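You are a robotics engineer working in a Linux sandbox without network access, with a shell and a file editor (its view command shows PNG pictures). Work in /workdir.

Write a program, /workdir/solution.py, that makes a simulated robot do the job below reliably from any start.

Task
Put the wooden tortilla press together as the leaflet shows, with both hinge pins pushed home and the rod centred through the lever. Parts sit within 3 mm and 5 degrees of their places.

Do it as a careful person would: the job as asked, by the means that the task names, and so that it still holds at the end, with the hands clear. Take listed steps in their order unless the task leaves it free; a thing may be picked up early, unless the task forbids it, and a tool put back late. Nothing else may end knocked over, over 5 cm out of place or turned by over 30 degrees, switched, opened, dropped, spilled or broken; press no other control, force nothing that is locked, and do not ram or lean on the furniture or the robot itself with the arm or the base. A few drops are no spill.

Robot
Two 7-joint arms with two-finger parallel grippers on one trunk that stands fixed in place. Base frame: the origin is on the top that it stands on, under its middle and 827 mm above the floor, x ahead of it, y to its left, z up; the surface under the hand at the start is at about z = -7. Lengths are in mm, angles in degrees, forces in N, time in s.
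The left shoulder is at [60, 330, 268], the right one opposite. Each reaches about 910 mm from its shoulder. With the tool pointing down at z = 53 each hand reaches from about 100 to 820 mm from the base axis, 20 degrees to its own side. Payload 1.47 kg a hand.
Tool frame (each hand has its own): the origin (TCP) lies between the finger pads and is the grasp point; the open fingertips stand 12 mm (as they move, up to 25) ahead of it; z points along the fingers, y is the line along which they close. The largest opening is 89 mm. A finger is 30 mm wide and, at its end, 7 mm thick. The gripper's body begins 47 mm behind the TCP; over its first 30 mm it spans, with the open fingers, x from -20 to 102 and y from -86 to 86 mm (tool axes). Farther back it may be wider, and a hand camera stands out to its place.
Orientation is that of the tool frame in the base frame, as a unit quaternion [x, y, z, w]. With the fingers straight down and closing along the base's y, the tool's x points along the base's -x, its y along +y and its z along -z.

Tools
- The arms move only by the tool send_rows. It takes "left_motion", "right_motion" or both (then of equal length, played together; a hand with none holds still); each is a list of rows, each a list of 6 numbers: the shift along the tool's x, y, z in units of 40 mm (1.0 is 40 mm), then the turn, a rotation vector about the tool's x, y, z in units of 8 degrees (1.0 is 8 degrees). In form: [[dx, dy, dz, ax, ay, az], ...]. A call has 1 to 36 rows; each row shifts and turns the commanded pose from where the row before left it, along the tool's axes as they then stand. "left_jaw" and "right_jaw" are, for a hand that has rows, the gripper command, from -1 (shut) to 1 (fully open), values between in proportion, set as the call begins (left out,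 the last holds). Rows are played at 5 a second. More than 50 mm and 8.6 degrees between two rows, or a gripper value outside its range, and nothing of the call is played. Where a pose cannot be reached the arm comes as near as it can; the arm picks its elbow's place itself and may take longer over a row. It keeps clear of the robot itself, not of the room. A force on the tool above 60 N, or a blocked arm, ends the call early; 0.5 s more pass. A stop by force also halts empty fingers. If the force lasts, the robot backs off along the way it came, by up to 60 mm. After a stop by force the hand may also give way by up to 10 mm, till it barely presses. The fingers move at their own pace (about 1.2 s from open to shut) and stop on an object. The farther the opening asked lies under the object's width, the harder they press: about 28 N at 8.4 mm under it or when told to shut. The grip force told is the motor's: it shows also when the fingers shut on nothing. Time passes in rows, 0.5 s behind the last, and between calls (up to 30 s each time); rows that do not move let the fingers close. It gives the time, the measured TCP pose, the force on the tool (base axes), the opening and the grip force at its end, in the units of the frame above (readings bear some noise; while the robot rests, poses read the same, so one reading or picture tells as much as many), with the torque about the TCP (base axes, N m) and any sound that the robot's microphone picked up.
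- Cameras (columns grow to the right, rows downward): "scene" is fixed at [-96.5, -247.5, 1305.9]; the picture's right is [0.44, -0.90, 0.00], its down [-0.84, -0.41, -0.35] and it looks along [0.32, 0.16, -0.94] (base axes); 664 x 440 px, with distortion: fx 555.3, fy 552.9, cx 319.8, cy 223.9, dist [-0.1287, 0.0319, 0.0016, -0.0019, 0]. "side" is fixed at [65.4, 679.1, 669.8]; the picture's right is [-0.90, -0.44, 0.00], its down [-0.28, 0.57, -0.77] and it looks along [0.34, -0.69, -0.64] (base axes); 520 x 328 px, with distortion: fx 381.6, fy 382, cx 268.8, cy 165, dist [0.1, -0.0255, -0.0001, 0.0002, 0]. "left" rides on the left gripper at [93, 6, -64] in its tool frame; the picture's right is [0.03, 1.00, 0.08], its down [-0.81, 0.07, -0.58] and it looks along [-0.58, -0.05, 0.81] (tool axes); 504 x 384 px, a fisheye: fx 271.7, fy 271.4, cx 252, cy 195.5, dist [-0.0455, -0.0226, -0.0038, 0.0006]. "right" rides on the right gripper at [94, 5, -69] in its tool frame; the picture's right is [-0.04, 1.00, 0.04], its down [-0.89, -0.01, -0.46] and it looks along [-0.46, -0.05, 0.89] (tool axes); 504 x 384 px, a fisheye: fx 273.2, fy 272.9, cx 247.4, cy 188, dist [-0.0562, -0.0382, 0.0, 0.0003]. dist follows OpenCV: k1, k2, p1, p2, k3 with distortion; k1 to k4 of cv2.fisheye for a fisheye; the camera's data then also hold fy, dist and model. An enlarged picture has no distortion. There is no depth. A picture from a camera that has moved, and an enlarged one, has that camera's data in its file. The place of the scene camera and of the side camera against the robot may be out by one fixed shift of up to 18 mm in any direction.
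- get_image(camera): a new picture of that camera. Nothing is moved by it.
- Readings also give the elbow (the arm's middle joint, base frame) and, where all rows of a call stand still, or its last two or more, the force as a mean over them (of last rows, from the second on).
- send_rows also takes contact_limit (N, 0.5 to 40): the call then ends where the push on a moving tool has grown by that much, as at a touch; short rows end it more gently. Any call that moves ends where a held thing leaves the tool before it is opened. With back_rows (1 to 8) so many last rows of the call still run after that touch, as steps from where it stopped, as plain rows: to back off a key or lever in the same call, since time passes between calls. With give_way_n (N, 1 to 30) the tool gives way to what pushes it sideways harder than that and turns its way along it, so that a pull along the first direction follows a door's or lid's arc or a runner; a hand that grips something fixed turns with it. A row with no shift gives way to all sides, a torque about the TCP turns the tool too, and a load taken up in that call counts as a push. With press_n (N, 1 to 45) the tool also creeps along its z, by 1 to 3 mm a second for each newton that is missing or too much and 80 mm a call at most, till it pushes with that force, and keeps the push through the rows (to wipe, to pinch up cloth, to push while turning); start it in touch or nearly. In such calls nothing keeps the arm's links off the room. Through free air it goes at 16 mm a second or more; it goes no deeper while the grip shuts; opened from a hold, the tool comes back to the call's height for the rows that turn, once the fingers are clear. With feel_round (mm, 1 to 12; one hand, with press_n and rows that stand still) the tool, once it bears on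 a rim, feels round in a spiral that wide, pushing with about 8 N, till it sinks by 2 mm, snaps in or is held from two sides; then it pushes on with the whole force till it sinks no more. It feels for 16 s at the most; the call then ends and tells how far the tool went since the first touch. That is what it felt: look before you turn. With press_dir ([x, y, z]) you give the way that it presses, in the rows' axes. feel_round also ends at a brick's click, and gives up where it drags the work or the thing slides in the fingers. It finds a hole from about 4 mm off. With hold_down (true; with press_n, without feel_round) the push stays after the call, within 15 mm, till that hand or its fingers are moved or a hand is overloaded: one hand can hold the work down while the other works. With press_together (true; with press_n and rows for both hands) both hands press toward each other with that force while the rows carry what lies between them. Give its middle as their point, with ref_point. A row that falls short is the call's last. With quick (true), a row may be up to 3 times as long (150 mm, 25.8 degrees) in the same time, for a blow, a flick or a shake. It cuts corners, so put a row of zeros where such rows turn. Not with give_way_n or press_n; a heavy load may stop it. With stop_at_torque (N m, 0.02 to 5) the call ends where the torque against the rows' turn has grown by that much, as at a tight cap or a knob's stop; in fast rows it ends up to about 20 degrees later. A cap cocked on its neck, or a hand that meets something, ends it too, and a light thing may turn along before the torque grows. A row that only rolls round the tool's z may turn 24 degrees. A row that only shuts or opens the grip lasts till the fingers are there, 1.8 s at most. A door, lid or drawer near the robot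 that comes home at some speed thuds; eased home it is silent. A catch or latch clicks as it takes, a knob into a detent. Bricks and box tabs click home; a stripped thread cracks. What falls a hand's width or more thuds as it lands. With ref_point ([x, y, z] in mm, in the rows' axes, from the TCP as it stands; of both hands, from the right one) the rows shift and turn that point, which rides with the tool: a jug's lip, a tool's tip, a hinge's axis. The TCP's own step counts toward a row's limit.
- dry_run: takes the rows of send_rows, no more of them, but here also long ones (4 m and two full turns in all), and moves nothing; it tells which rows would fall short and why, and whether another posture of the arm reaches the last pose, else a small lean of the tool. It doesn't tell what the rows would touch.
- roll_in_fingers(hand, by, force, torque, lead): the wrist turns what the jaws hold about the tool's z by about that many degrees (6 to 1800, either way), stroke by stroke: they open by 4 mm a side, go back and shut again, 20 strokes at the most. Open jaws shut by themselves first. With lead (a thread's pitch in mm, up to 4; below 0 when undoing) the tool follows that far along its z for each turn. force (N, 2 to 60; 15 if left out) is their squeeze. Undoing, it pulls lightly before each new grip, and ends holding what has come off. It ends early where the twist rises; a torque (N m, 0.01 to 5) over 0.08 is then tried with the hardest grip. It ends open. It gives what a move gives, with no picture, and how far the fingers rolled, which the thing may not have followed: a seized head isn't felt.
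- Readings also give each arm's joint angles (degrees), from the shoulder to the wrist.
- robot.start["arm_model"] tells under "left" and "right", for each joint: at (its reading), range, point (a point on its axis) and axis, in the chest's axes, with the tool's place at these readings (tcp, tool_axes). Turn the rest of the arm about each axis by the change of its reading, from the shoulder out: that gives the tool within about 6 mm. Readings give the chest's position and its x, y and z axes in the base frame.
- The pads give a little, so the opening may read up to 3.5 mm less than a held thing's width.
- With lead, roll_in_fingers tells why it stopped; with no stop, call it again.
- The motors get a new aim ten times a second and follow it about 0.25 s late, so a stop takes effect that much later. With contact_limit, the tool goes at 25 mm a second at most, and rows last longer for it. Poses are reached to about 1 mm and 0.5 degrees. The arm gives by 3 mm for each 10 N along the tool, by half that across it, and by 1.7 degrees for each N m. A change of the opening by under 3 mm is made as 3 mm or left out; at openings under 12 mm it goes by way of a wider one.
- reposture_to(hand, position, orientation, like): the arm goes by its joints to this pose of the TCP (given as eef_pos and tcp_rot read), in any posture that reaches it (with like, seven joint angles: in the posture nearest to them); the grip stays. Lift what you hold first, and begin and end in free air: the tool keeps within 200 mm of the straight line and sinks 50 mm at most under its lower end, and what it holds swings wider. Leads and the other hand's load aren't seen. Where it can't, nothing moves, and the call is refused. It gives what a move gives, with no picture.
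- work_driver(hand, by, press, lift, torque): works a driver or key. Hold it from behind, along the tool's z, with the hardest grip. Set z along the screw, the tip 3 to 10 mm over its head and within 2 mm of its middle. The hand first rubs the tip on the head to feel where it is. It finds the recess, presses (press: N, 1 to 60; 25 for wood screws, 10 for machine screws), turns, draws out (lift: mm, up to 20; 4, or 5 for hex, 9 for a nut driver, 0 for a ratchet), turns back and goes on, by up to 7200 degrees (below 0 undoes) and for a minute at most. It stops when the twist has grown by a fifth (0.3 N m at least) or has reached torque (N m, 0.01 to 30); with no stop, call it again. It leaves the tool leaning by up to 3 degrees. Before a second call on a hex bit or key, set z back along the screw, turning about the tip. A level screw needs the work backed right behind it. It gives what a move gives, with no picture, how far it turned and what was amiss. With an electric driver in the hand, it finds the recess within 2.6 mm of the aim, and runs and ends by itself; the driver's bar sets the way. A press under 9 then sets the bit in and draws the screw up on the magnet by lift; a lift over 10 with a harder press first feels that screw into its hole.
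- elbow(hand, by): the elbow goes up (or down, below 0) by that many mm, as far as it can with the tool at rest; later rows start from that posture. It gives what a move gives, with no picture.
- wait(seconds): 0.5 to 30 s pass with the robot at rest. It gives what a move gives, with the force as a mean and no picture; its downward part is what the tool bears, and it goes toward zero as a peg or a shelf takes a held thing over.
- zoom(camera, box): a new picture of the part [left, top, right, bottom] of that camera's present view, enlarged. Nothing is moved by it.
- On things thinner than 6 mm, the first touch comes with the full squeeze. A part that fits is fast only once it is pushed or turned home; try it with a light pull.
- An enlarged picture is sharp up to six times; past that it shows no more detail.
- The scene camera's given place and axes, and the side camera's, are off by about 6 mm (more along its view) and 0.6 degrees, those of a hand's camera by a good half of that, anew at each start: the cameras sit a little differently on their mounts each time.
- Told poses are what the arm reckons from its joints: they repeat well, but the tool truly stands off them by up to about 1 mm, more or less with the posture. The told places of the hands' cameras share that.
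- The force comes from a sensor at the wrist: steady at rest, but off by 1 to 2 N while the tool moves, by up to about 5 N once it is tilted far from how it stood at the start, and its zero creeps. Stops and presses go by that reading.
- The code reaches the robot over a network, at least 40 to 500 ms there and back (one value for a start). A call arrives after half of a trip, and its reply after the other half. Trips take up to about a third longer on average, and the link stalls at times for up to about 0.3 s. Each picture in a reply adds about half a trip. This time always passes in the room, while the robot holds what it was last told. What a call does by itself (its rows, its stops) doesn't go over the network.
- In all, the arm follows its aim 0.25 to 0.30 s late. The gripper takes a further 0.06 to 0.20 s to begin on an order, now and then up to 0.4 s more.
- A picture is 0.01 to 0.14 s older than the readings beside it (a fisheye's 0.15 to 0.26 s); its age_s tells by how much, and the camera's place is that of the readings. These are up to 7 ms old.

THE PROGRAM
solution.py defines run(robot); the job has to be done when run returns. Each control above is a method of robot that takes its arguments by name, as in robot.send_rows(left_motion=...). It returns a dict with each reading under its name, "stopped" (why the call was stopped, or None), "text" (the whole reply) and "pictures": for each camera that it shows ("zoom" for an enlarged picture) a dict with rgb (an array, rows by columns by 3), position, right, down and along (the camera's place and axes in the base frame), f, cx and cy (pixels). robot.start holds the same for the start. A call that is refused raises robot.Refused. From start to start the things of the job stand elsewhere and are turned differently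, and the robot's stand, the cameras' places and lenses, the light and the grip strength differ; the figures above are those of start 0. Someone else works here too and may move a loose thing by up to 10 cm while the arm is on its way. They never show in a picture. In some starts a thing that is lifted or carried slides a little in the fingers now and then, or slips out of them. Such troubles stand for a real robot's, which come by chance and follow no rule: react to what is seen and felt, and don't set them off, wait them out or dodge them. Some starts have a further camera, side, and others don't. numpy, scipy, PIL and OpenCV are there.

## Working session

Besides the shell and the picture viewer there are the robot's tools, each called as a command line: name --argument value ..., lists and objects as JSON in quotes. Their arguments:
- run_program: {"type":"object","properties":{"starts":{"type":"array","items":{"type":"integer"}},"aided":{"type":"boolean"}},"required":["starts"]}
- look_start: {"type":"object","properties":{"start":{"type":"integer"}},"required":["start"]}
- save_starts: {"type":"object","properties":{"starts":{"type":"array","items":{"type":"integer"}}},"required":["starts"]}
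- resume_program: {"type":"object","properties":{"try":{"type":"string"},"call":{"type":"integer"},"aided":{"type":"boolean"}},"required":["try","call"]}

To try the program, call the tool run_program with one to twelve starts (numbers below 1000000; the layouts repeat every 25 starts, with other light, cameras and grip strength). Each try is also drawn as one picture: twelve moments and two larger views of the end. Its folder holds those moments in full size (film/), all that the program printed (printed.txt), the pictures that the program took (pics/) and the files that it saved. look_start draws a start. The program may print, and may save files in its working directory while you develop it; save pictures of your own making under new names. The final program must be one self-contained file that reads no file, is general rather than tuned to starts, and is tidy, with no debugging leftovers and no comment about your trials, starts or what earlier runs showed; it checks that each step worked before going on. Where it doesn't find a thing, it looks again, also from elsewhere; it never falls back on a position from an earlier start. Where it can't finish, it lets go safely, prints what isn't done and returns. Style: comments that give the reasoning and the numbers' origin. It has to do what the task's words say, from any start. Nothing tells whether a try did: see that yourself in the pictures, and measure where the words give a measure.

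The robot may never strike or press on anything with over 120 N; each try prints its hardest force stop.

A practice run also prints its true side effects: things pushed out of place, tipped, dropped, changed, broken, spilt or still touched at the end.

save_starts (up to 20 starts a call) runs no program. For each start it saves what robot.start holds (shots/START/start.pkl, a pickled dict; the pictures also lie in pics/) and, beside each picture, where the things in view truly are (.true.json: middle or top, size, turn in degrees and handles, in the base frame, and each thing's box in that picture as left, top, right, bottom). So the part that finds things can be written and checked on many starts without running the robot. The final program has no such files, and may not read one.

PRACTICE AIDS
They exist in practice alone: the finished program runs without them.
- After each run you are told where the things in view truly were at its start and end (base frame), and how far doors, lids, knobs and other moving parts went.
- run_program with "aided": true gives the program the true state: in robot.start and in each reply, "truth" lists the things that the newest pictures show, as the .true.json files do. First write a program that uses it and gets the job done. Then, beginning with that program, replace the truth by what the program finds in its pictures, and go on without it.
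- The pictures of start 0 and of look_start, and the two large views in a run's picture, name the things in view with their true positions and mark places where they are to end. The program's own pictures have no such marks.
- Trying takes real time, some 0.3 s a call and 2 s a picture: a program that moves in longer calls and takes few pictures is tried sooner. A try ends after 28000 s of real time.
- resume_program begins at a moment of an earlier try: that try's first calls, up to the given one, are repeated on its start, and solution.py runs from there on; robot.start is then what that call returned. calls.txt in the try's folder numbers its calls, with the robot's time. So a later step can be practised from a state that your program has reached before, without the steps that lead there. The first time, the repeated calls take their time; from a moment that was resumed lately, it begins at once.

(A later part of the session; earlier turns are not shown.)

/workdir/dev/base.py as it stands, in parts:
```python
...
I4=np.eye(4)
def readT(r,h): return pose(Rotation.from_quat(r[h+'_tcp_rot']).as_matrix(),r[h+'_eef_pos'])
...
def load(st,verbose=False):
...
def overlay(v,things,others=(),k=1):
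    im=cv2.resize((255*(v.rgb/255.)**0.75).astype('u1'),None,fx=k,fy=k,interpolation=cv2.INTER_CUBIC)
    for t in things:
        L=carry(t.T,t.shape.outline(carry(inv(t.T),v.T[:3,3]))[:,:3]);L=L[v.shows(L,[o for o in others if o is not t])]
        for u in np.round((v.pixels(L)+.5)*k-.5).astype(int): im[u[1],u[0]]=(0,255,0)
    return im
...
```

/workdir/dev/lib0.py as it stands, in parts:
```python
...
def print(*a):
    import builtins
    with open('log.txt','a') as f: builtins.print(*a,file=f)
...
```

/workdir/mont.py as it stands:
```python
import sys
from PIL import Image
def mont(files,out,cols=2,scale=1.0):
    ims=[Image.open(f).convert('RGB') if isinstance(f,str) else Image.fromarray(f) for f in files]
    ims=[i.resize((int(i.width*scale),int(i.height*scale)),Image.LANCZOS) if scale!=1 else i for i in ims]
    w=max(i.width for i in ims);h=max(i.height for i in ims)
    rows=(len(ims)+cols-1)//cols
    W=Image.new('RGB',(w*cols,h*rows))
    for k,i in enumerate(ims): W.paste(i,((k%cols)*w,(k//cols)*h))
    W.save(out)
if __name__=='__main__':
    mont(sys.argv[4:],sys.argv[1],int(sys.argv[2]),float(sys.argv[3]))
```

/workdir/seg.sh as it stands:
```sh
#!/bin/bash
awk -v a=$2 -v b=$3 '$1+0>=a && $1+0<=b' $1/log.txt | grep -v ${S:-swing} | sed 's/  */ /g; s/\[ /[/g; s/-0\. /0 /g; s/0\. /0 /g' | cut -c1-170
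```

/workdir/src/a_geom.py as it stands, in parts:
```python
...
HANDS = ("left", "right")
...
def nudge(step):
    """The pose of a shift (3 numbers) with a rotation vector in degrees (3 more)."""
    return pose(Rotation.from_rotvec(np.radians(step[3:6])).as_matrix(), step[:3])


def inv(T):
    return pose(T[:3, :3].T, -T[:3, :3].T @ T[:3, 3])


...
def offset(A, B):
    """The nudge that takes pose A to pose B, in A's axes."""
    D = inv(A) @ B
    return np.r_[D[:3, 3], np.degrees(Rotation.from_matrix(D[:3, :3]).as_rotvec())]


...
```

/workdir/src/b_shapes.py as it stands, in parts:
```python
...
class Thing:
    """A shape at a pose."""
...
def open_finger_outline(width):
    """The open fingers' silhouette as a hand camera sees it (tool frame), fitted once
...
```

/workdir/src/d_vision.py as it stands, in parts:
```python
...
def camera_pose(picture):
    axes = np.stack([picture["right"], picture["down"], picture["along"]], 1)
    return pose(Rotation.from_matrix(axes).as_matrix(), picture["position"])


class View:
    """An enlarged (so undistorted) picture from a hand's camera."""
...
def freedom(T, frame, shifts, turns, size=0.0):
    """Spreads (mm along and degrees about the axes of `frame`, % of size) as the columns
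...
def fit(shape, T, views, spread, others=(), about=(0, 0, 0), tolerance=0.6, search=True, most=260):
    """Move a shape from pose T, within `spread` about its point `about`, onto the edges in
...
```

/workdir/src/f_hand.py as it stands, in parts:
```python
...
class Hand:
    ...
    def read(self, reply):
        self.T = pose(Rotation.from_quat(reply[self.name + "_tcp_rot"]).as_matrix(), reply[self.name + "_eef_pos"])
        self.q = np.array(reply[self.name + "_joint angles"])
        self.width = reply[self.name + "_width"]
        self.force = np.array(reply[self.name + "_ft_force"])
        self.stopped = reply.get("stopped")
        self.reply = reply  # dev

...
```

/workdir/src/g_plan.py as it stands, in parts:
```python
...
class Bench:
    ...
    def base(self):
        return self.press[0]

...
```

```bash
cd /workdir && ./seg.sh runs/025_start0 551 935 | grep -v "pic\|^ *$" | cut -c1-150
```

```text
 551 MOVE pin left 3.09 [401.95 342.63 36.74] -> [455.26 61.21 46.18] True lean 16 0 [-32.22 -5.2 22.92] [-1. 0 -0.] 33.7948
 568 jaws 89.0 88.7 0.1 [-0.5 -0.4 0.1] 290.1
 580 refit pin 2 0.94 [-0.48 -0.34 -0.4 -0.11 0.03 1. ]
 584 glide l [-10.4 -24.7 92. 0 0 0 ] err [-0.81 -0.38 -0.01 -0.07 -0.12 -0.07] F [-0.7 -0.1 -0.2] w 34.1 None 318.5
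 587 refit pin 3 1.01 [-0.19 -0.3 0.58 -0.01 0.08 0.08]
 588 glide l [-0.6 -2. 6. 0 0.1 -0.1] err [-0.66 -0.28 -0.24 -0.08 -0.21 -0.01] F [-0.7 -0.2 0 ] w 34.1 None 321.2
 590 glide l [-2.5 -5.9 22. 0 0 0 ] err [0.21 -0.53 0.03 -0.08 -0.21 -0.01] F [-0.6 0 -0.2] w 34.1 None 322.9
 593 jaws 0 17.7 27.8 [-0.8 -0.1 0.1] 324.3
 596 glide l [13.8 32.2 -120.3 0 0 0 ] err [-0.45 -0.3 0.21 0.08 -0.01 0.03] F [-0.9 0 -0.5] w 17.7 None 326.2
 616 refit press 2 0.84 [-1.29 -0.28 0.3 0 0 0.04]
 618 in hand pin 1 0.65 1.0 [0.05 0.4 0.13 -0.06 0.03 -0.24]
 628 jaws 0 0.0 22.7 [-0.4 -0.1 0.1] 342.0
 641 BRACE right [448.55 -68.54 87.31] 0
 644 glide r [0 0 58.1 0 0 0 ] err [0.24 -0.25 0.41 -0.23 0.01 -0.07] F [-0.4 0 0.4] w 0.0 None 350.4
 654 press r 30 {'give_way_n': 2, 'hold_down': True} [0 -0.4 8.5 0.1 0 -0.1] F [-1.9 -1. 31.7] None 354.1
 661 glide l [0.3 0.1 77.8 0 0 0 ] err [-0.28 -0.33 -0.31 -0.06 0.24 -0.15] F [-0.4 -0.1 -0.7] w 17.1 None 355.7
 668 glide l [0.1 0 15. 0 0 0 ] err [-0.19 -0.43 0.19 -0.06 0.24 -0.15] F [-0.3 0 -0.2] w 17.1 None 357.8
 672 in hand pin 1 0.78 1.0 [0.05 0.13 0.08 -0.02 -0.01 -0.04]
 673 refit press 3 0.82 [-0.02 0.02 -0.25 0 0 0.01]
 674 last view 137 (0.82183438539505, 0.7550529001378699)
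 678 glide l [-4. -0.1 0.2 0 0 0 ] err [0.65 0.15 -0.18 -0.08 0.23 -0.18] F [-0.4 -0.3 -0.2] w 17.1 None 360.6
 682 glide l [-8. 0 0 0 0 -0.] err [1.23 -0.09 -0.48 0 0.31 -0.18] F [-1.2 3.3 0.9] w 17.1 None 361.9
 688 glide l [-6.9 0 0 0 0 0 ] err [5.32 0.23 0.4 0.1 0.72 -0.5 ] F [-0.5 9.8 0.2] w 17.7 None 363.1
 692 glide l [-4.3 0 0 0 0 0 ] err [7.86 -0.3 0.79 0.18 0.96 -0.83] F [0.4 12.7 0.2] w 17.7 None 364.2
 696 glide l [-3.1 0.1 -0.2 0 0 0 ] err [8.86 -0.18 2.04 0.19 1.12 -0.83] F [0.2 13.7 -0.5] w 17.7 None 365.3
 700 glide l [-2.7 0.1 -1.2 0 0 0 ] err [9.16 -0.2 2.56 0.27 1.2 -0.83] F [0.4 13.1 -1.4] w 17.7 None 366.4
 704 glide l [-2.9 0 -0.5 0 0 0 ] err [9.28 -0.29 1.68 0.27 1.04 -0.58] F [1.2 13.3 -0.7] w 17.7 None 367.5
 708 glide l [-2.8 0 0 0 0 0 ] err [8.44 0.2 1.68 0.42 0.87 -0.5 ] F [0.4 13.9 -0.6] w 17.7 None 368.5
 711 glide l [-2.6 0 0 0 0 0 ] err [9.54 0.17 1.58 0.42 0.87 -0.34] F [-0.5 13.6 -0.1] w 17.1 None 369.4
 715 glide l [-2.7 0 0 0 0 0 ] err [9.19 0.32 0.88 0.42 0.87 -0.5 ] F [-0.2 14.3 1.3] w 17.1 None 370.3
 718 glide l [-2.5 -0.2 0.5 0 0 0 ] err [9.85 0.45 0.44 0.42 0.87 -0.5 ] F [-0.7 15.6 3.2] w 17.1 None 371.2
 722 glide l [-2. -0.2 0.4 0 0 0 ] err [10.49 0.48 0.02 0.43 1.03 -0.67] F [-0.8 17.5 3.7] w 17.1 None 372.2
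 727 glide l [10.5 0.2 1. 0 0 0 ] err [0.4 0.33 -0.38 0 0.15 -0.1 ] F [0.4 2.1 0.1] w 17.1 None 373.5
 732 jaws 27.1 26.7 0.0 [-0.3 -0.3 -0.3] 374.8
 736 glide l [-0.3 -0.1 -83.7 0 0 0 ] err [-0.04 -0.54 0.25 0 0.15 -0.1 ] F [-0.6 0.3 -0.1] w 26.7 None 376.3
 745 press r 1 {'give_way_n': 2} [-5.9 5.1 -0.1 -0.7 -1.2 -0.1] F [-0.6 -0.3 0.9] None 378.9
 748 glide r [-1.5 0.7 -67.1 0 0 0 ] err [0.01 0.41 -0.58 0.12 0.23 0.11] F [-0.6 -0.2 0 ] w 0.0 None 380.4
 757 jaws 89.0 88.7 0.2 [-0.8 0 -0.1] 387.6
 766 refit press 2 0.48 [0.57 0.65 -0.35 0 0 -0.12]
 767 refit pin 2 0.9 [-3.05 -0.08 -3.85 0 -3.93 -0.65]
 767 SEEN pin [25.79 3.24 3.8 ]
 770 MOVE pin left 0.57 [459.41 136.25 56.82] -> [455.76 61.79 45.87] True lean 4 0 [-47.73 0 17.33] [-1. 0 -0.] 0
 773 jaws 0 0.0 23.5 [-0.4 0.1 0.1] 399.0
 775 jaws 0 0.0 22.8 [-0.5 -0.1 0.1] 396.2
 783 BRACE right [449.05 -69.33 86.71] 0
 785 glide r [0 0 58.7 0 0 0 ] err [-0.53 0.4 0.11 0.11 -0.35 0.05] F [-0.1 -0.3 -0.1] w 0.0 None 407.3
 797 press r 30 {'give_way_n': 2, 'hold_down': True} [0.8 -0.2 8. 0.1 0 0 ] F [-1.6 -0.6 29.5] None 411.0
 802 glide l [0 0 74.8 0 0 0 ] err [0.05 -0.1 -0.33 -0.09 0.08 -0.01] F [-0.4 0 -0.2] w 0.0 None 412.5
 809 glide l [0 0 22. 0 0 -0.] err [-0.06 -0.39 0.07 -0.09 0.08 -0.01] F [-0.6 0 -0.3] w 0.0 None 414.4
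 813 glide l [-7.9 0.1 -1.3 0 0 0 ] err [0.65 0.11 0.36 -0.09 0.08 -0.17] F [-0.3 1.8 0 ] w 0.0 None 415.6
 818 glide l [-7.9 0.1 -1.3 0 0 0 ] err [6.66 0.34 0.04 0.08 0.4 -0.5 ] F [-0.4 10.9 2.6] w 0.0 None 416.9
 822 glide l [-7.8 -0.1 -0.8 0 0 0 ] err [10.05 1.17 -0.07 0.08 0.56 -0.66] F [-0.1 16.6 4.3] w 0.0 None 418.2
 826 glide l [-5.7 -0.6 -0.2 0 0 0 ] err [9.84 1.81 -0.82 0 0.65 -0.66] F [0.9 15.8 4.3] w 0.0 None 419.5
 831 glide l [-6. -0.6 -0.3 0 0 0 ] err [9.7 2.1 -0.76 0 0.65 -0.66] F [0.5 16.5 5.6] w 0.0 None 420.8
 837 glide l [-5.7 -0.1 -0.8 0 0 0 ] err [9.65 1.61 -1.12 0 0.65 -0.66] F [0.5 16.2 5.7] w 0.0 None 422.0
 841 glide l [-4.3 0 -0.7 0 0 0 ] err [9.57 1.8 -0.55 0.01 0.81 -0.82] F [0.7 15.4 4. ] w 0.0 None 423.1
 846 glide l [9.6 1.6 -0.5 0 0 0 ] err [0.4 0.2 -0.12 -0.09 0.08 -0.17] F [0.1 0.9 -0.1] w 0.0 None 424.2
 849 glide l [5.9 -0.1 1. 0 0 0 ] err [-0.39 0.69 -0.48 -0.09 0.08 -0.01] F [-0.5 0.2 0.1] w 0.0 None 425.1
 855 glide l [0 0 -90.7 0 0 0 ] err [-0.43 -0.21 -0.54 -0.09 0.08 -0.17] F [-0.2 -0.1 -0.3] w 0.0 None 426.6
 864 press r 1 {'give_way_n': 2} [-5.4 4.6 -0.2 -0.6 -0.9 0 ] F [-0.7 -0.3 0.9] None 429.2
 866 glide r [-1.1 0.6 -67. 0 0 0 ] err [-0.09 0 0.58 0.12 0.11 0.11] F [-0.5 0 0 ] w 0.0 None 430.5
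 876 jaws 89.0 88.7 0.1 [-0.4 0.2 -0.2] 439.2
 884 refit press 2 0.51 [1.21 -0.13 0.51 0 0 -0.17]
 884 refit pin 2 1.01 [1.97 0.19 0.72 0 0.1 0.66]
 884 SEEN pin [0.44 0.25 0.84]
 888 MOVE pin right 4.2 [414.88 -257.86 39.05] -> [448.82 -67.68 46.38] True lean 31 0 [-32.22 -12.62 25.35] [-1. 0 -0.] 33.7948
 899 jaws 89.0 88.7 0.0 [-0.7 0 0 ] 457.4
 914 refit pin 2 0.94 [-0.81 -0.62 0.05 0.05 -0.02 -0.46]
 918 glide r [-10.2 -47. 81.4 0 0 0 ] err [0.25 -0.05 0.12 -0.04 0.11 -0.24] F [-0.8 -0.5 0.3] w 33.5 None 470.4
 920 refit pin 3 0.96 [-0.01 -0.05 0.13 0 -0.01 0.03]
 922 glide r [-0.7 -3.5 5.9 0 0 0 ] err [0.3 -0.11 -0.23 -0.06 0.08 -0.1 ] F [-0.7 -0.1 0.3] w 33.5 None 472.9
 924 glide r [-2.6 -11.8 20.5 0 0 0 ] err [0.56 -0.36 -0.03 -0.01 -0.02 -0.13] F [-0.8 -0.1 0.2] w 33.5 None 474.6
 928 jaws 0 0.0 21.8 [0.1 -1.2 5.5] 476.2
 932 jaws 33.8 34.1 0.2 [-0.8 -0.1 0.1] 478.1
 932 TROUBLE Lost('the fingers missed the pin')
```

```bash
cd /workdir && grep -n "pic" runs/025_start0/log.txt | awk '{print $2,$NF}' | tr '\n' ';'; ls runs/025_start0 | head -80 | tr '\n' ' '
```

```text
198 1;240 2;246 3;271 4;272 5;286 6;288 7;315 8;315 9;345 10;352 11;389 12;391 13;406 14;408 15;434 16;434 17;462 18;470 19;496 20;498 21;510 22;538 23;538 24;580 25;587 26;616 27;618 28;672 29;674 30;766 31;767 32;884 33;884 34;914 35;920 36;survey 37;survey 38;pic 39;pic 40;survey 41;pic 42;pic 43;survey 44;calls.txt f001.pkl f002.pkl f002_refit.jpg f003.pkl f003_refit.jpg f004.pkl f004_press.jpg f005.pkl f005_hand.jpg f006.pkl f006_hand.jpg f007.pkl f007_press.jpg f008.pkl f008_press.jpg f009.pkl f009_refit.jpg f010.pkl f010_refit.jpg f011.pkl f011_refit.jpg f012.pkl f012_press.jpg f013.pkl f013_hand.jpg f014.pkl f014_hand.jpg f015.pkl f015_press.jpg f016.pkl f016_press.jpg f017.pkl f017_refit.jpg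 f018.pkl f018_refit.jpg f019.pkl f019_refit.jpg f020.pkl f020_press.jpg f021.pkl f021_hand.jpg f022.pkl f022_hand.jpg f023.pkl f023_press.jpg f024.pkl f024_refit.jpg f025.pkl f025_refit.jpg f026.pkl f026_refit.jpg f027.pkl f027_press.jpg f028.pkl f028_hand.jpg f029.pkl f029_hand.jpg f030.pkl f030_press.jpg f031.pkl f031_press.jpg f032.pkl f032_refit.jpg f033.pkl f033_press.jpg f034.pkl f034_refit.jpg f035.pkl f035_refit.jpg f036.pkl f036_refit.jpg f037.pkl f038.pkl f039.pkl f039_refit.jpg f040.pkl f040_refit.jpg f041.pkl f042.pkl 
```

View /workdir/runs/025_start0/f036_refit.jpg

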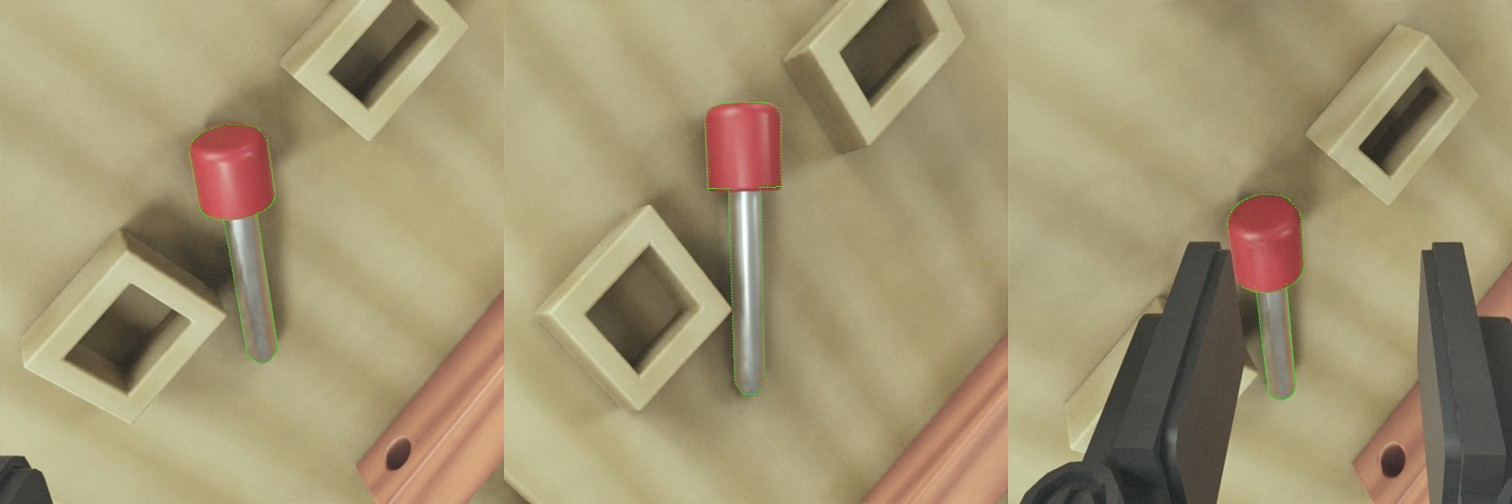

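View /workdir/runs/025_start0/f033_press.jpg

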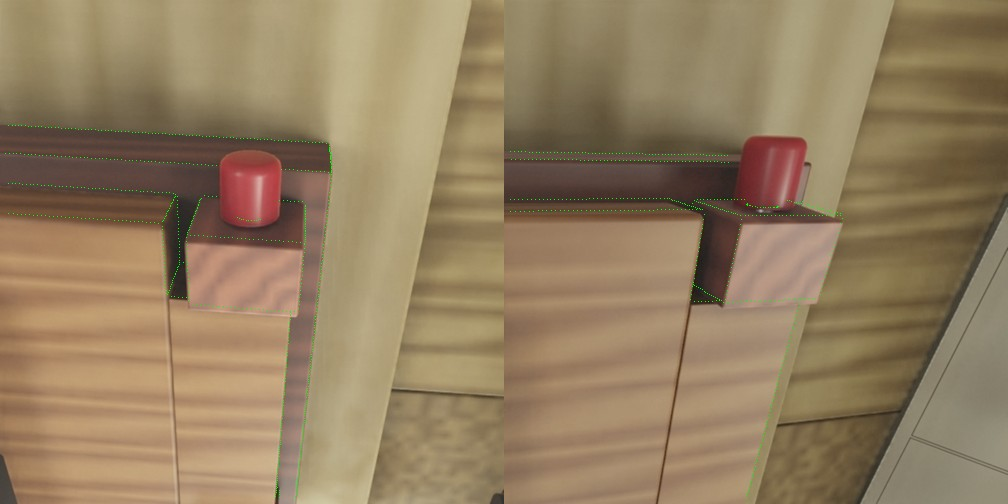

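```bash
cd /workdir && ./seg.sh runs/025_start10 1070 1415 | grep -v "^ *$" | cut -c1-150
```

```text
1074 glide r [-4. -0.2 -0.1 0 0.1 0 ] err [-0.22 0.59 -0.52 0.07 -0.18 0.04] F [0 0 -1.4] w 17.6 None 584.3
1078 glide r [-8. -0.2 -0.1 0 0 0 ] err [-0.28 -0.32 -0.44 0.06 -0.18 0.13] F [0 -0.6 -1.3] w 17.6 None 585.7
1084 glide r [-8. 0 -0.2 0 0 0 ] err [1.8 -0.09 -0.09 0 0.07 0.12] F [-0.6 -4.2 -1. ] w 17.6 None 587.0
1089 glide r [-6.6 0 -0.2 0 0 0 ] err [2.47 -0.06 0.23 -0.08 0.15 0.29] F [-0.9 -5.5 -1.3] w 17.6 None 588.3
1093 glide r [-6.1 0 -0.2 0 0 0 ] err [2.51 -0.02 0.23 -0.16 0.24 0.28] F [-0.8 -5.6 -1.6] w 17.6 None 589.6
1098 glide r [-6. 0 -0.2 0 0 0 ] err [1.98 -0.23 0.72 -0.16 0.24 0.12] F [-1.1 -5.4 -1.8] w 17.6 None 591.0
1103 glide r [-6.1 0.1 -0.4 0 0 0 ] err [4.94 -0.61 0.84 0.01 0.39 0.61] F [0.5 -9.3 -1.9] w 17.6 None 592.3
1107 glide r [-4.6 0.2 -0.3 0 0 0 ] err [8.4 -1.18 1.41 -0.14 0.72 0.86] F [-0.1 -10.1 -3.1] w 17.6 None 593.4
1112 glide r [-4.3 0.6 -0.6 0 0 0 ] err [4.01 -1.04 1.4 0.01 0.39 0.53] F [1.6 -7.1 -4.1] w 17.6 None 594.5
1117 glide r [-5.5 0 -0.1 0 0 0 ] err [3.65 -0.72 1.59 0.01 0.39 0.45] F [1.2 -6.7 -3.7] w 17.6 None 595.7
1120 glide r [-2.2 0 -0.1 0 0 0 ] err [5.16 -1.04 1.81 0.01 0.39 0.45] F [0.7 -9.1 -2.5] w 17.6 None 596.6
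1124 glide r [-1.5 0.1 -0.3 0 0 0 ] err [6.47 -1.11 1.98 -0.15 0.56 0.53] F [1.2 -11.1 -3.2] w 17.6 None 597.5
1127 glide r [-1.3 0.1 -0.2 0 0 0 ] err [7.59 -1.14 2.14 -0.14 0.72 0.53] F [0.6 -12.8 -2.6] w 17.6 None 598.5
1131 glide r [-1.1 0 -0.2 0 0 0 ] err [8.34 -0.85 2.29 -0.22 0.81 0.53] F [0.2 -14.6 -2. ] w 17.6 None 599.4
1134 glide r [-0.8 0 -0.1 0 0 0 ] err [8.89 -0.81 2.29 -0.22 0.81 0.53] F [0.2 -14.8 -1.8] w 17.6 None 600.3
1137 glide r [-0.6 0 0 0 0 0 ] err [9.24 -0.89 2.3 -0.21 0.97 0.53] F [-0.3 -16.3 -1.3] w 17.6 None 601.2
1142 glide r [9.3 -0.9 1.7 0 0 0 ] err [0.39 0.07 0.9 0.08 0.14 0.13] F [0.8 -2.9 -2.8] w 17.6 None 602.4
1148 jaws 27.6 26.8 0.2 [0.1 -3.5 0.2] 603.7
1153 glide r [2.2 0 -85.3 0 0 0 ] err [-0.19 -0.16 -1.02 0.24 0.14 0.13] F [0.2 -0.6 -1. ] w 27.3 None 605.4
1161 press l 1 {'give_way_n': 2} [-6.3 -4.1 -0.3 0.6 -1.4 0 ] F [0.3 0.6 0.6] None 608.1
1164 glide l [-1.4 -0.2 -64.6 0 0 0 ] err [0.21 0.18 -0.31 -0.11 0.01 0.12] F [-0.2 0.1 -0.1] w 0.0 None 609.5
1173 jaws 89.0 88.9 0.0 [0.3 -0.4 -0.9] 617.3
1181 refit press 2 0.66 [-1.77 0.32 -0.05 0 0 0.11]
1181 pic 43
1181 refit pin 2 0.9 [-5.07 -0.48 1.07 0 0.1 -0.03]
1181 pic 44
1181 SEEN pin [5.85 0.17 0.36]
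1185 MOVE pin right 0.74 [437.07 -124.51 68.13] -> [442.84 -71.11 50.43] True lean 0 0 [-47.92 0 17.33] [-1. 0 -0.] 0
1188 jaws 0 0.0 22.6 [-0.1 -0.5 -1. ] 629.2
1191 jaws 0 0.0 22.5 [0 0.1 -0.1] 625.1
1200 BRACE left [456.57 60.25 91.37] 0
1203 glide l [0 0 57.2 0 0 0 ] err [0.16 -0.67 0.07 -0.11 0.01 -0.01] F [-0.3 0.2 -0.3] w 0.0 None 639.8
1214 press l 30 {'give_way_n': 2, 'hold_down': True} [0.3 -0.1 7.5 0.1 -0.1 0.1] F [-1.4 0.7 31.2] None 643.5
1218 glide r [0 0 67.8 0 0 0 ] err [-0.21 0.43 0.37 0.01 0.16 0.2 ] F [0.2 -0.4 -1.3] w 0.0 None 644.8
1224 glide r [0 0 22. 0 0 -0.] err [0.04 -0.09 -0.03 0.09 0.08 0.2 ] F [0.1 -0.3 -0.8] w 0.0 None 646.8
1228 glide r [-8. -0.1 0.2 0 0 0 ] err [0.6 0.05 0.67 0.09 0.24 0.2 ] F [-1.1 -2.7 -0.3] w 0.0 None 648.1
1234 glide r [-8. -0.1 0.1 0 0 0 ] err [3.47 0.06 -0.33 0.09 0.24 0.2 ] F [-1.3 -6.8 1.2] w 0.0 None 649.4
1239 glide r [-3.3 0 0.1 0 0 0 ] err [6.37 -0.16 -0.41 -0.21 0.58 0.36] F [-2.5 -13. 2.6] w 0.0 None 650.5
1244 glide r [-2.9 0 0.1 0 0 0 ] err [8.75 -0.38 -0.38 -0.28 0.83 0.52] F [-2.9 -16.5 3.7] w 0.0 None 651.6
1247 glide r [-2.4 0 0.1 0 0 0 ] err [10.29 -0.58 -0.53 -0.27 0.99 0.68] F [-3.7 -20.7 5.3] w 0.0 None 652.5
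1251 glide r [-1.5 0.1 0.1 0 0 0 ] err [11.29 -1.16 -0.46 -0.36 0.91 0.68] F [-4.6 -21.7 6.8] w 0.0 None 653.5
1255 glide r [-1. 0.5 0.1 0 0 0 ] err [11.68 -1.61 -0.87 -0.27 0.99 0.68] F [-2.8 -22.8 5.7] w 0.0 None 654.4
1261 glide r [11.7 -0.6 -0.4 0 0 0 ] err [0.54 -0.7 -0.7 0.01 0.16 0.04] F [0.6 -3. -0.7] w 0.0 None 655.7
1265 glide r [6. 0.1 -0.1 0 0 0 ] err [-0.34 0.12 0.34 0 0 -0.05] F [0.1 -0.3 -1. ] w 0.0 None 656.7
1272 glide r [0 0 -88.8 0 0 0 ] err [-0.45 0.03 -0.1 0 0 -0.05] F [0 -0.4 -1.1] w 0.0 None 658.2
1281 press l 1 {'give_way_n': 2} [-5.9 -4.3 -0.4 0.3 -1. -0.1] F [-0.3 0.2 0.5] None 660.9
1283 glide l [-1.3 -0.4 -64.7 0 0 0 ] err [-0.1 0.1 -0.74 -0.11 0.12 0 ] F [0 0 -0.3] w 0.0 None 662.2
1293 jaws 89.0 88.9 0.1 [0.1 -0.4 -0.8] 670.3
1302 refit press 2 0.57 [-2.22 1.32 -0.02 0 0 -0.36]
1302 pic 45
1302 refit pin 2 0.56 [5.03 -0.3 -0.82 0 -0.04 0.54]
1302 pic 46
1302 SEEN pin [3.49 1.02 0.9 ]
1307 MOVE pin right 0.58 [439.14 -113.86 66.9 ] -> [443.91 -69.68 50.41] True lean 0 0 [-47.92 0 17.33] [-1. 0 -0.] 0
1310 jaws 0 0.0 23.0 [-0.3 -0.8 -1.2] 682.8
1312 jaws 0 0.0 22.7 [-0.2 0 -0.2] 678.6
1320 BRACE left [458.46 61.6 91.35] 0
1322 glide l [0 0 57.2 0 0 0 ] err [-0.15 0.11 -0.55 -0.24 -0.1 -0.02] F [-0.3 0.1 -0.3] w 0.0 None 692.3
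1333 press l 30 {'give_way_n': 2, 'hold_down': True} [0.8 0.2 7.4 -0.3 0 0.1] F [-1.2 0.8 30.9] None 696.1
1337 glide r [0 0 68.9 0 0 0 ] err [0.09 -0.28 0.01 -0.01 -0.16 0 ] F [0.5 -0.1 -0.7] w 0.0 None 697.4
1343 glide r [0 0 22. 0 0 0.] err [0.43 0.08 0.51 -0.01 -0.16 0 ] F [-0.1 -0.3 -0.6] w 0.0 None 699.3
1348 glide r [-6.9 -0.2 -1.6 0 0 0 ] err [3.27 -0.43 -0.15 -0.08 0.09 0.16] F [-0.6 -6.2 0.5] w 0.0 None 700.6
1351 glide r [-2.6 0.1 -0.2 0 0 0 ] err [5.55 -0.84 -0.12 -0.06 0.41 0.32] F [-1.5 -11.4 2. ] w 0.0 None 701.5
1354 glide r [-2.3 0.3 0 0 0 0 ] err [7.62 -1.36 -0.14 -0.21 0.58 0.41] F [-2. -15. 3.] w 0.0 None 702.5
1358 glide r [-2.1 0.5 0.1 0 0 0 ] err [9.4 -1.8 -0.2 -0.2 0.74 0.73] F [-1.5 -18. 4. ] w 0.0 None 703.4
1362 glide r [-1.8 0.4 0.1 0 0 0 ] err [10.97 -2.31 0.04 -0.2 0.74 0.81] F [-2. -20.3 5.6] w 0.0 None 704.4
1365 glide r [-1.6 0.4 -0.1 0 0 0 ] err [11.56 -2.81 0.24 -0.2 0.74 0.81] F [-1.9 -21.5 6.3] w 0.0 None 705.3
1369 glide r [-0.6 0.4 0 0 0 0 ] err [11.8 -3.01 -0.01 -0.12 0.82 0.89] F [-0.3 -21.2 4.7] w 0.0 None 706.2
1374 glide r [11.7 -2.2 0.4 0 0 0 ] err [0.84 -0.67 0.29 0.16 -0.01 0 ] F [-0.1 -3.2 -0.6] w 0.0 None 707.5
1378 glide r [5.8 0.2 1.4 0 0 0 ] err [0.18 -0.43 0.41 -0.01 -0.16 -0.16] F [0.2 -0.3 -1. ] w 0.0 None 708.4
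1383 glide r [0 0 -89.6 0 0 0 ] err [0.31 -0.25 -0.6 0.08 -0.09 -0.16] F [0 -0.3 -1.1] w 0.0 None 710.1
1391 press l 1 {'give_way_n': 2} [-6.2 -4.4 -0.5 0.4 -1.1 0 ] F [-0.5 0.3 0.7] None 712.8
1393 glide l [-1.2 -0.1 -64.5 0 0 0 ] err [-0.73 0.69 -0.2 0 0 0 ] F [-0.4 0.2 -0.3] w 0.0 None 714.1
1403 jaws 89.0 88.9 0.0 [-0.2 -0.3 -1.1] 722.2
1411 refit press 2 0.52 [-0.67 -0.39 0.35 0 0 0.62]
1411 pic 47
1412 refit pin 2 0.55 [5.05 0.5 -0.85 0 -0.04 0.92]
1412 pic 48
1412 SEEN pin [3.2 1.43 0.3 ]
```

```bash
cd /workdir && python mont.py v/a.jpg 1 1 runs/025_start10/f047_press.jpg runs/025_start10/f048_refit.jpg
```

```text
(no output)
```

View /workdir/v/a.jpg

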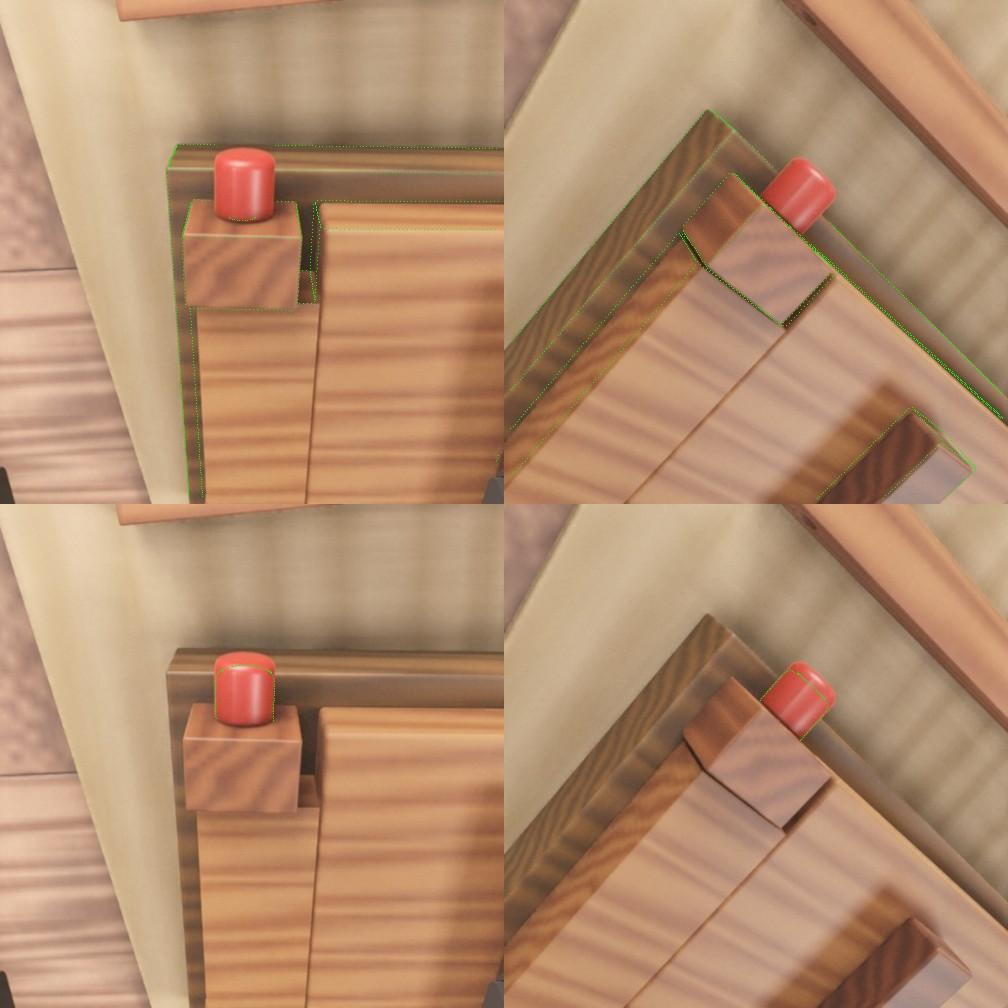

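```bash
cd /workdir && grep -E "calibrate|sized|cand|  press [0-9]" runs/025_start3/log.txt | sed 's/  */ /g; s/\[ /[/g' | cut -c1-110 | head -32;  grep -E "refit|in hand|last view" runs/025_start3/log.txt | sed 's/  */ /g; s/\[ /[/g; s/-0\. /0 /g; s/0\. /0 /g' | cut -c1-100 | head -60
```

```text
 16 calibrate left 0.98 [-2.21 -2.55 -4.81 0.25 0.19 0.05]
 71 calibrate right 0.75 [-1.01 2.44 6.29 0.14 -0.23 -0.29]
 126 sized base 0.26 0.9746951759197598 [368.71 65.82 19.41]
 129 sized base 0.81 0.9736638685581928 [368.64 65.97 19.47]
 136 sized board 0.6 0.9746194694181463 [340.92 36.64 4.85]
 138 sized base 0.82 0.9746 [368.67 65.97 18.67]
 142 cand board 1 0.65 0.51 [340.92 36.69 4.84]
 142 cand board 0 0.36 0.25 [332.46 119.6 4.82]
 149 cand leaflet 1 0.95 0.76 [593.07 -42.82 -2.7 ]
 149 cand leaflet 0 0.47 0.22 [598.79 -107.95 -5.63]
 158 cand plate 1 0.81 0.75 [235.47 285.58 27.28]
 158 cand plate 0 0.1 -0.03 [390.76 61.92 55.76]
 165 cand lever 1 0.46 0.33 [395.58 -93.18 16.3 ]
 165 cand lever 0 0.16 0.07 [170.64 42.98 4.49]
 174 cand pin 2 1.01 0.79 [434.25 351.71 11.94]
 174 cand pin 1 0.75 0.53 [465.34 -227. 11.66]
 174 cand pin 0 0.2 0.05 [240.62 -237.6 10.78]
 182 cand rod 1 0.67 0.4 [242.44 -248.33 18.04]
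 182 cand rod 0 0.53 -0.01 [130.2 288.02 32.03]
 189 cand tall post 2 0.61 0.49 [349.35 -275.8 49.21]
 189 cand tall post 1 0.55 0.24 [186.07 -13.09 48.82]
 189 cand tall post 0 0.48 0.27 [537.49 41.57 49.79]
 197 cand short post 2 0.62 0.55 [521.01 -302.44 27.41]
 197 cand short post 1 0.66 0.49 [287.66 -323.01 27.81]
 197 cand short post 0 0.57 0.3 [519.48 42.6 17.68]
1875 press 0.67 [-0.55 1.12 0.4 0. 0. 0.31]
1878 cand board 1 0.7 0.51 [341.36 37.07 4.94]
1878 cand board 0 0.42 0.31 [349.46 -44.66 4.91]
1881 cand leaflet 1 0.96 0.76 [592.93 -42.91 -1.66]
1881 cand leaflet 0 0.58 0.33 [600.59 -150.34 -3.04]
1884 cand lever 1 0.48 0.38 [396.48 -92.85 15.27]
1884 cand lever 0 -0.04 -0.02 [194.49 55.7 14.73]
 240 refit short post 2 0.89 [-0.39 0.59 0.86 0.22 -0.05 -0.28]
 246 refit short post 3 0.93 [0.06 0.32 0.32 -0.44 -0.07 0.11]
 289 refit press 2 0.85 [0.37 -1.29 -0.67 0 0 -0.22]
 293 in hand short post 1 0.78 0.996 [0.08 -0.07 0.18 -0.04 0.03 -0.01]
 323 in hand short post 1 0.67 0.998 [0.35 0.06 3.72 0.04 1.69 0.04]
 325 refit press 3 0.84 [-0.59 0.27 -0.76 0 0 -0.01]
 325 last view 132 (0.7702609896659851, 0.6039472066653454)
 345 in hand short post 1 0.6 0.997 [-0.04 0.03 0.03 0.02 -0.01 0 ]
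 346 refit press 3 0.85 [0.32 -0.12 0.49 0 0 -0.04]
 347 last view 148 (0.9360293745994568, 0.9212799685732664)
 404 refit press 2 0.91 [0.15 -0.78 1.34 0 0 0.11]
 404 refit short post 2 0.75 [0.17 1.08 -0.66 0 -0.08 -0.16]
 434 refit short post 2 0.89 [0.15 -2.48 0.57 -0.11 -0.03 0.18]
 442 refit short post 3 0.9 [0.02 0.09 0.15 -0.11 -0.01 0.06]
 473 refit press 2 0.84 [-0.02 1.96 1.07 0 0 0.22]
 475 in hand short post 1 0.94 1.0 [-0.06 -0.15 0.1 0 1.12 -0.04]
 487 in hand short post 1 0.82 1.0 [1.12 0.21 1.49 0.17 -1.01 0.06]
 488 refit press 3 0.89 [0.32 0.19 -0.81 0 0 0 ]
 488 last view 260 (0.9408854246139526, 0.9142385456722831)
 514 refit press 2 0.94 [-0.77 -0.15 -0.33 0 0 -0.09]
 514 refit short post 2 0.92 [-1.22 0.33 -0.62 -0.01 0.1 -0.04]
 545 refit plate 2 0.66 [-0.32 2.04 0.27 -0.01 -0.01 -0.16]
 553 refit plate 3 0.69 [-0.07 0.09 -0.49 0.02 -0.01 0.01]
 579 refit press 2 0.71 [0.16 -0.84 -0.41 0 0 -0.13]
 581 in hand plate 1 0.03 1.001 [0.01 0 0 0 0 0 ]
 581 in hand plate 3 0.47 0.999 [-8.37 -0.14 7.9 -0.02 -11.61 0.14]
 581 in hand plate 1 0.47 0.999 [-8.39 -0.17 7.91 -0.02 -11.64 0.17]
 593 in hand plate 1 0.49 1.0 [0 0 0.01 -0.01 -0.03 0.03]
 593 in hand plate 3 0.49 1.0 [0.01 -0.01 0.02 -0.01 -0.05 0.04]
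 593 in hand plate 1 0.49 1.0 [0.02 -0.02 0.04 -0.01 -0.07 0.04]
 632 in hand plate 1 0.51 1.001 [4.49 0.15 3.31 -0.01 3.01 -0.25]
 731 refit press 2 0.52 [3.23 0.38 -0.59 0 0 -0.42]
 731 refit plate 2 0.49 [2.72 -0.26 0.34 0.85 1.27 -0.58]
 747 refit plate 2 0.5 [-0.29 0.74 0.23 0 0.01 0.3 ]
 754 refit plate 3 0.58 [-0.01 -0.12 0.11 -0.01 0.03 0 ]
 785 refit press 2 0.68 [-2.03 -0.41 0.66 0 0 -0.05]
 787 in hand plate 1 0.62 0.999 [-0.29 0.07 0.78 -0.29 -0.71 -0.03]
 799 in hand plate 1 0.66 0.999 [-0.06 0.08 -0.05 -0.1 0.09 0 ]
 826 in hand plate 1 0.7 0.999 [0.27 0.05 1.22 0.44 -5.54 0.18]
 941 refit press 2 0.72 [-0.16 0.88 0.76 0 0 0.06]
 943 in hand plate 1 0.72 1.0 [-1. -0.03 -0.48 -0.14 -1.82 -0.05]
 958 in hand plate 1 0.75 1.0 [0.32 0 -0.23 -0.18 -1.1 -0.14]
 985 in hand plate 1 0.75 0.999 [-0.01 0.02 0.02 -0.04 -0.06 0 ]
1063 refit press 2 0.78 [1.56 -0.77 -0.77 0 0 0.07]
1063 refit plate 2 0.64 [0.24 -0.41 -0.38 0 0.01 0.37]
1077 refit plate 2 0.63 [-0.31 0.32 -0.18 0.01 0.01 0.06]
1085 refit plate 3 0.66 [-0.01 -0.25 -0.23 0.03 0.03 0.02]
1114 refit press 2 0.74 [-1.62 0.27 0.45 0 0 -0.23]
1116 in hand plate 1 0.64 0.996 [-0.1 0.06 -0.01 -0.01 0 0.01]
1127 in hand plate 1 0.71 1.0 [-0.52 0.12 0.07 -0.11 0.44 -0.02]
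1155 in hand plate 1 0.6 0.999 [-0.42 0.06 0.98 0.08 -4.47 0.05]
1179 refit press 2 0.76 [0.4 -0.38 -1.16 0 0 0.34]
1180 refit plate 2 0.58 [1.13 0.18 -0.12 0.13 0.11 0.2 ]
1217 refit pin 2 1.04 [-0.39 0.03 -0.05 0 -0.03 -0.05]
1224 refit pin 3 1.03 [-0.03 0.07 -0.08 0 -0.09 0.01]
1259 refit press 2 0.63 [1.09 1.14 0.22 0 0 0.19]
1260 in hand pin 1 0.92 1.003 [0.1 0.5 -0.04 -0.08 -0.04 -0.26]
1307 in hand pin 1 0.82 1.004 [0.07 0.1 -0.02 -0.02 -0.03 0 ]
1310 refit press 3 0.66 [0.36 0.15 0.99 0 0 0.13]
1310 last view 245 (0.7076493501663208, 0.6077676319169311)
```

```bash
cd /workdir && grep -h calibrate runs/025_start*/log.txt; cat > dev/t_cal.py <<'E'
exec(open('/workdir/dev/base.py').read())
def fingers(st,h):
    d=pickle.load(open(f'/workdir/runs/010_start{st}/data.pkl','rb'))['data'];E=[e for e in d if e['h']==h]
    Ms=[inv(readT(e['read'],h))@camera_pose(e['pic']) for e in E]
    M0=Ms[0]@nudge(np.mean([offset(Ms[0],M) for M in Ms],0))
    return [View(e['pic'],M0) for e in E if e['tag']=='finger'],M0
if __name__=='__main__':
  ims=[]
  for st in range(12):
    for h in HANDS:
        F,M0=fingers(st,h);O=open_finger_outline(88.7)
        T,s1,*_=fit(O,I4,F,freedom(I4,M0,[2.5,2.5,5],.3),tolerance=.25)
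        T,s2,w,*_=fit(O,T,F,freedom(I4,M0,[.5,.5,1],1),tolerance=.2,search=False)
        print(st,h[0],round(s1,2),round(s2,2),round(w,2),offset(M0,inv(T)@M0))
        if st==3 and h=='right': ims=[overlay(v,[Thing('f',O,T)]) for v in F]
  cv2.imwrite('v/a.jpg',np.hstack(ims)[...,::-1])
E
python dev/t_cal.py
```

```text
  19 calibrate left 0.97 [-0.3  -2.85 -0.98 -0.02  0.28  0.21]
  73 calibrate right 0.94 [ 3.63  0.31  7.66  0.15 -0.07 -0.25]
  16 calibrate left 0.97 [ 0.38 -1.92  0.65  0.34 -0.27 -0.76]
  67 calibrate right 0.86 [-2.72  0.42 -0.47  0.35 -0.11 -0.26]
  16 calibrate left 0.98 [-2.21 -2.55 -4.81  0.25  0.19  0.05]
  71 calibrate right 0.75 [-1.01  2.44  6.29  0.14 -0.23 -0.29]
  17 calibrate left 0.97 [ 0.27 -0.22 -1.4   0.04 -0.16  0.24]
  69 calibrate right 0.92 [ 1.5   1.68 -5.95 -0.06 -0.25 -0.38]
0 l 0.98 0.98 0.97 [-0.35 -2.85 -1.   -0.05  0.26  0.17]
0 r 0.9 0.9 0.82 [ 3.36  0.29  8.05  0.12 -0.02 -0.25]
1 l 0.98 0.98 0.98 [ 1.23  1.5  -9.22 -0.12  0.23  0.16]
1 r 0.94 0.92 0.86 [-2.36 -0.69 -1.71  0.13 -0.01  0.37]
2 l 0.6 0.59 0.29 [-1.74 -3.6  10.38  0.09 -0.12 -0.16]
2 r 0.96 0.96 0.94 [ 1.81  0.61  5.11  0.08  0.   -0.08]
3 l 0.98 0.98 0.97 [-2.27 -2.61 -4.92  0.23  0.19  0.05]
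3 r 0.7 0.78 0.62 [-0.47  2.01  6.59  0.01 -0.37 -0.32]
4 l 0.98 0.98 0.97 [ 0.38 -0.74 -1.33  0.08 -0.15  0.22]
4 r 0.94 0.94 0.89 [ 1.53  1.56 -5.93 -0.2  -0.13 -0.34]
5 l 0.99 0.98 0.98 [-0.77 -2.2   3.68  0.04 -0.2   0.01]
5 r 0.91 0.91 0.84 [ 1.18 -2.53  7.79  0.21 -0.04  0.07]
6 l 0.98 0.98 0.97 [-0.93 -1.1  -0.32 -0.04  0.01  0.08]
6 r 0.94 0.94 0.88 [ 1.37  0.08 -5.46  0.14 -0.22  0.03]
7 l 0.98 0.96 0.95 [-1.23 -1.47 -3.98  0.11 -0.17 -0.19]
7 r 0.92 0.92 0.85 [ 2.58  0.86  0.27 -0.02  0.04  0.15]
8 l 0.99 0.99 0.98 [-0.27 -2.82 -5.18 -0.01  0.27  0.05]
8 r 0.98 0.98 0.97 [ 0.55  3.41 -0.12  0.17 -0.17 -0.24]
9 l 0.98 0.98 0.97 [-2.02 -5.88  1.67  0.12  0.02 -0.32]
9 r 0.96 0.97 0.94 [ 2.24  1.44  2.31  0.18 -0.08 -0.28]
10 l 0.98 0.98 0.97 [ 0.41 -2.01  0.5   0.31 -0.31 -0.76]
10 r 0.93 0.93 0.87 [-2.84  0.35 -0.59  0.32 -0.12 -0.18]
11 l 0.98 0.98 0.97 [ 2.97  0.88 -8.33 -0.01  0.13  0.05]
11 r 0.9 0.91 0.83 [ 0.93 -0.74  0.02  0.2   0.1  -0.08]
```

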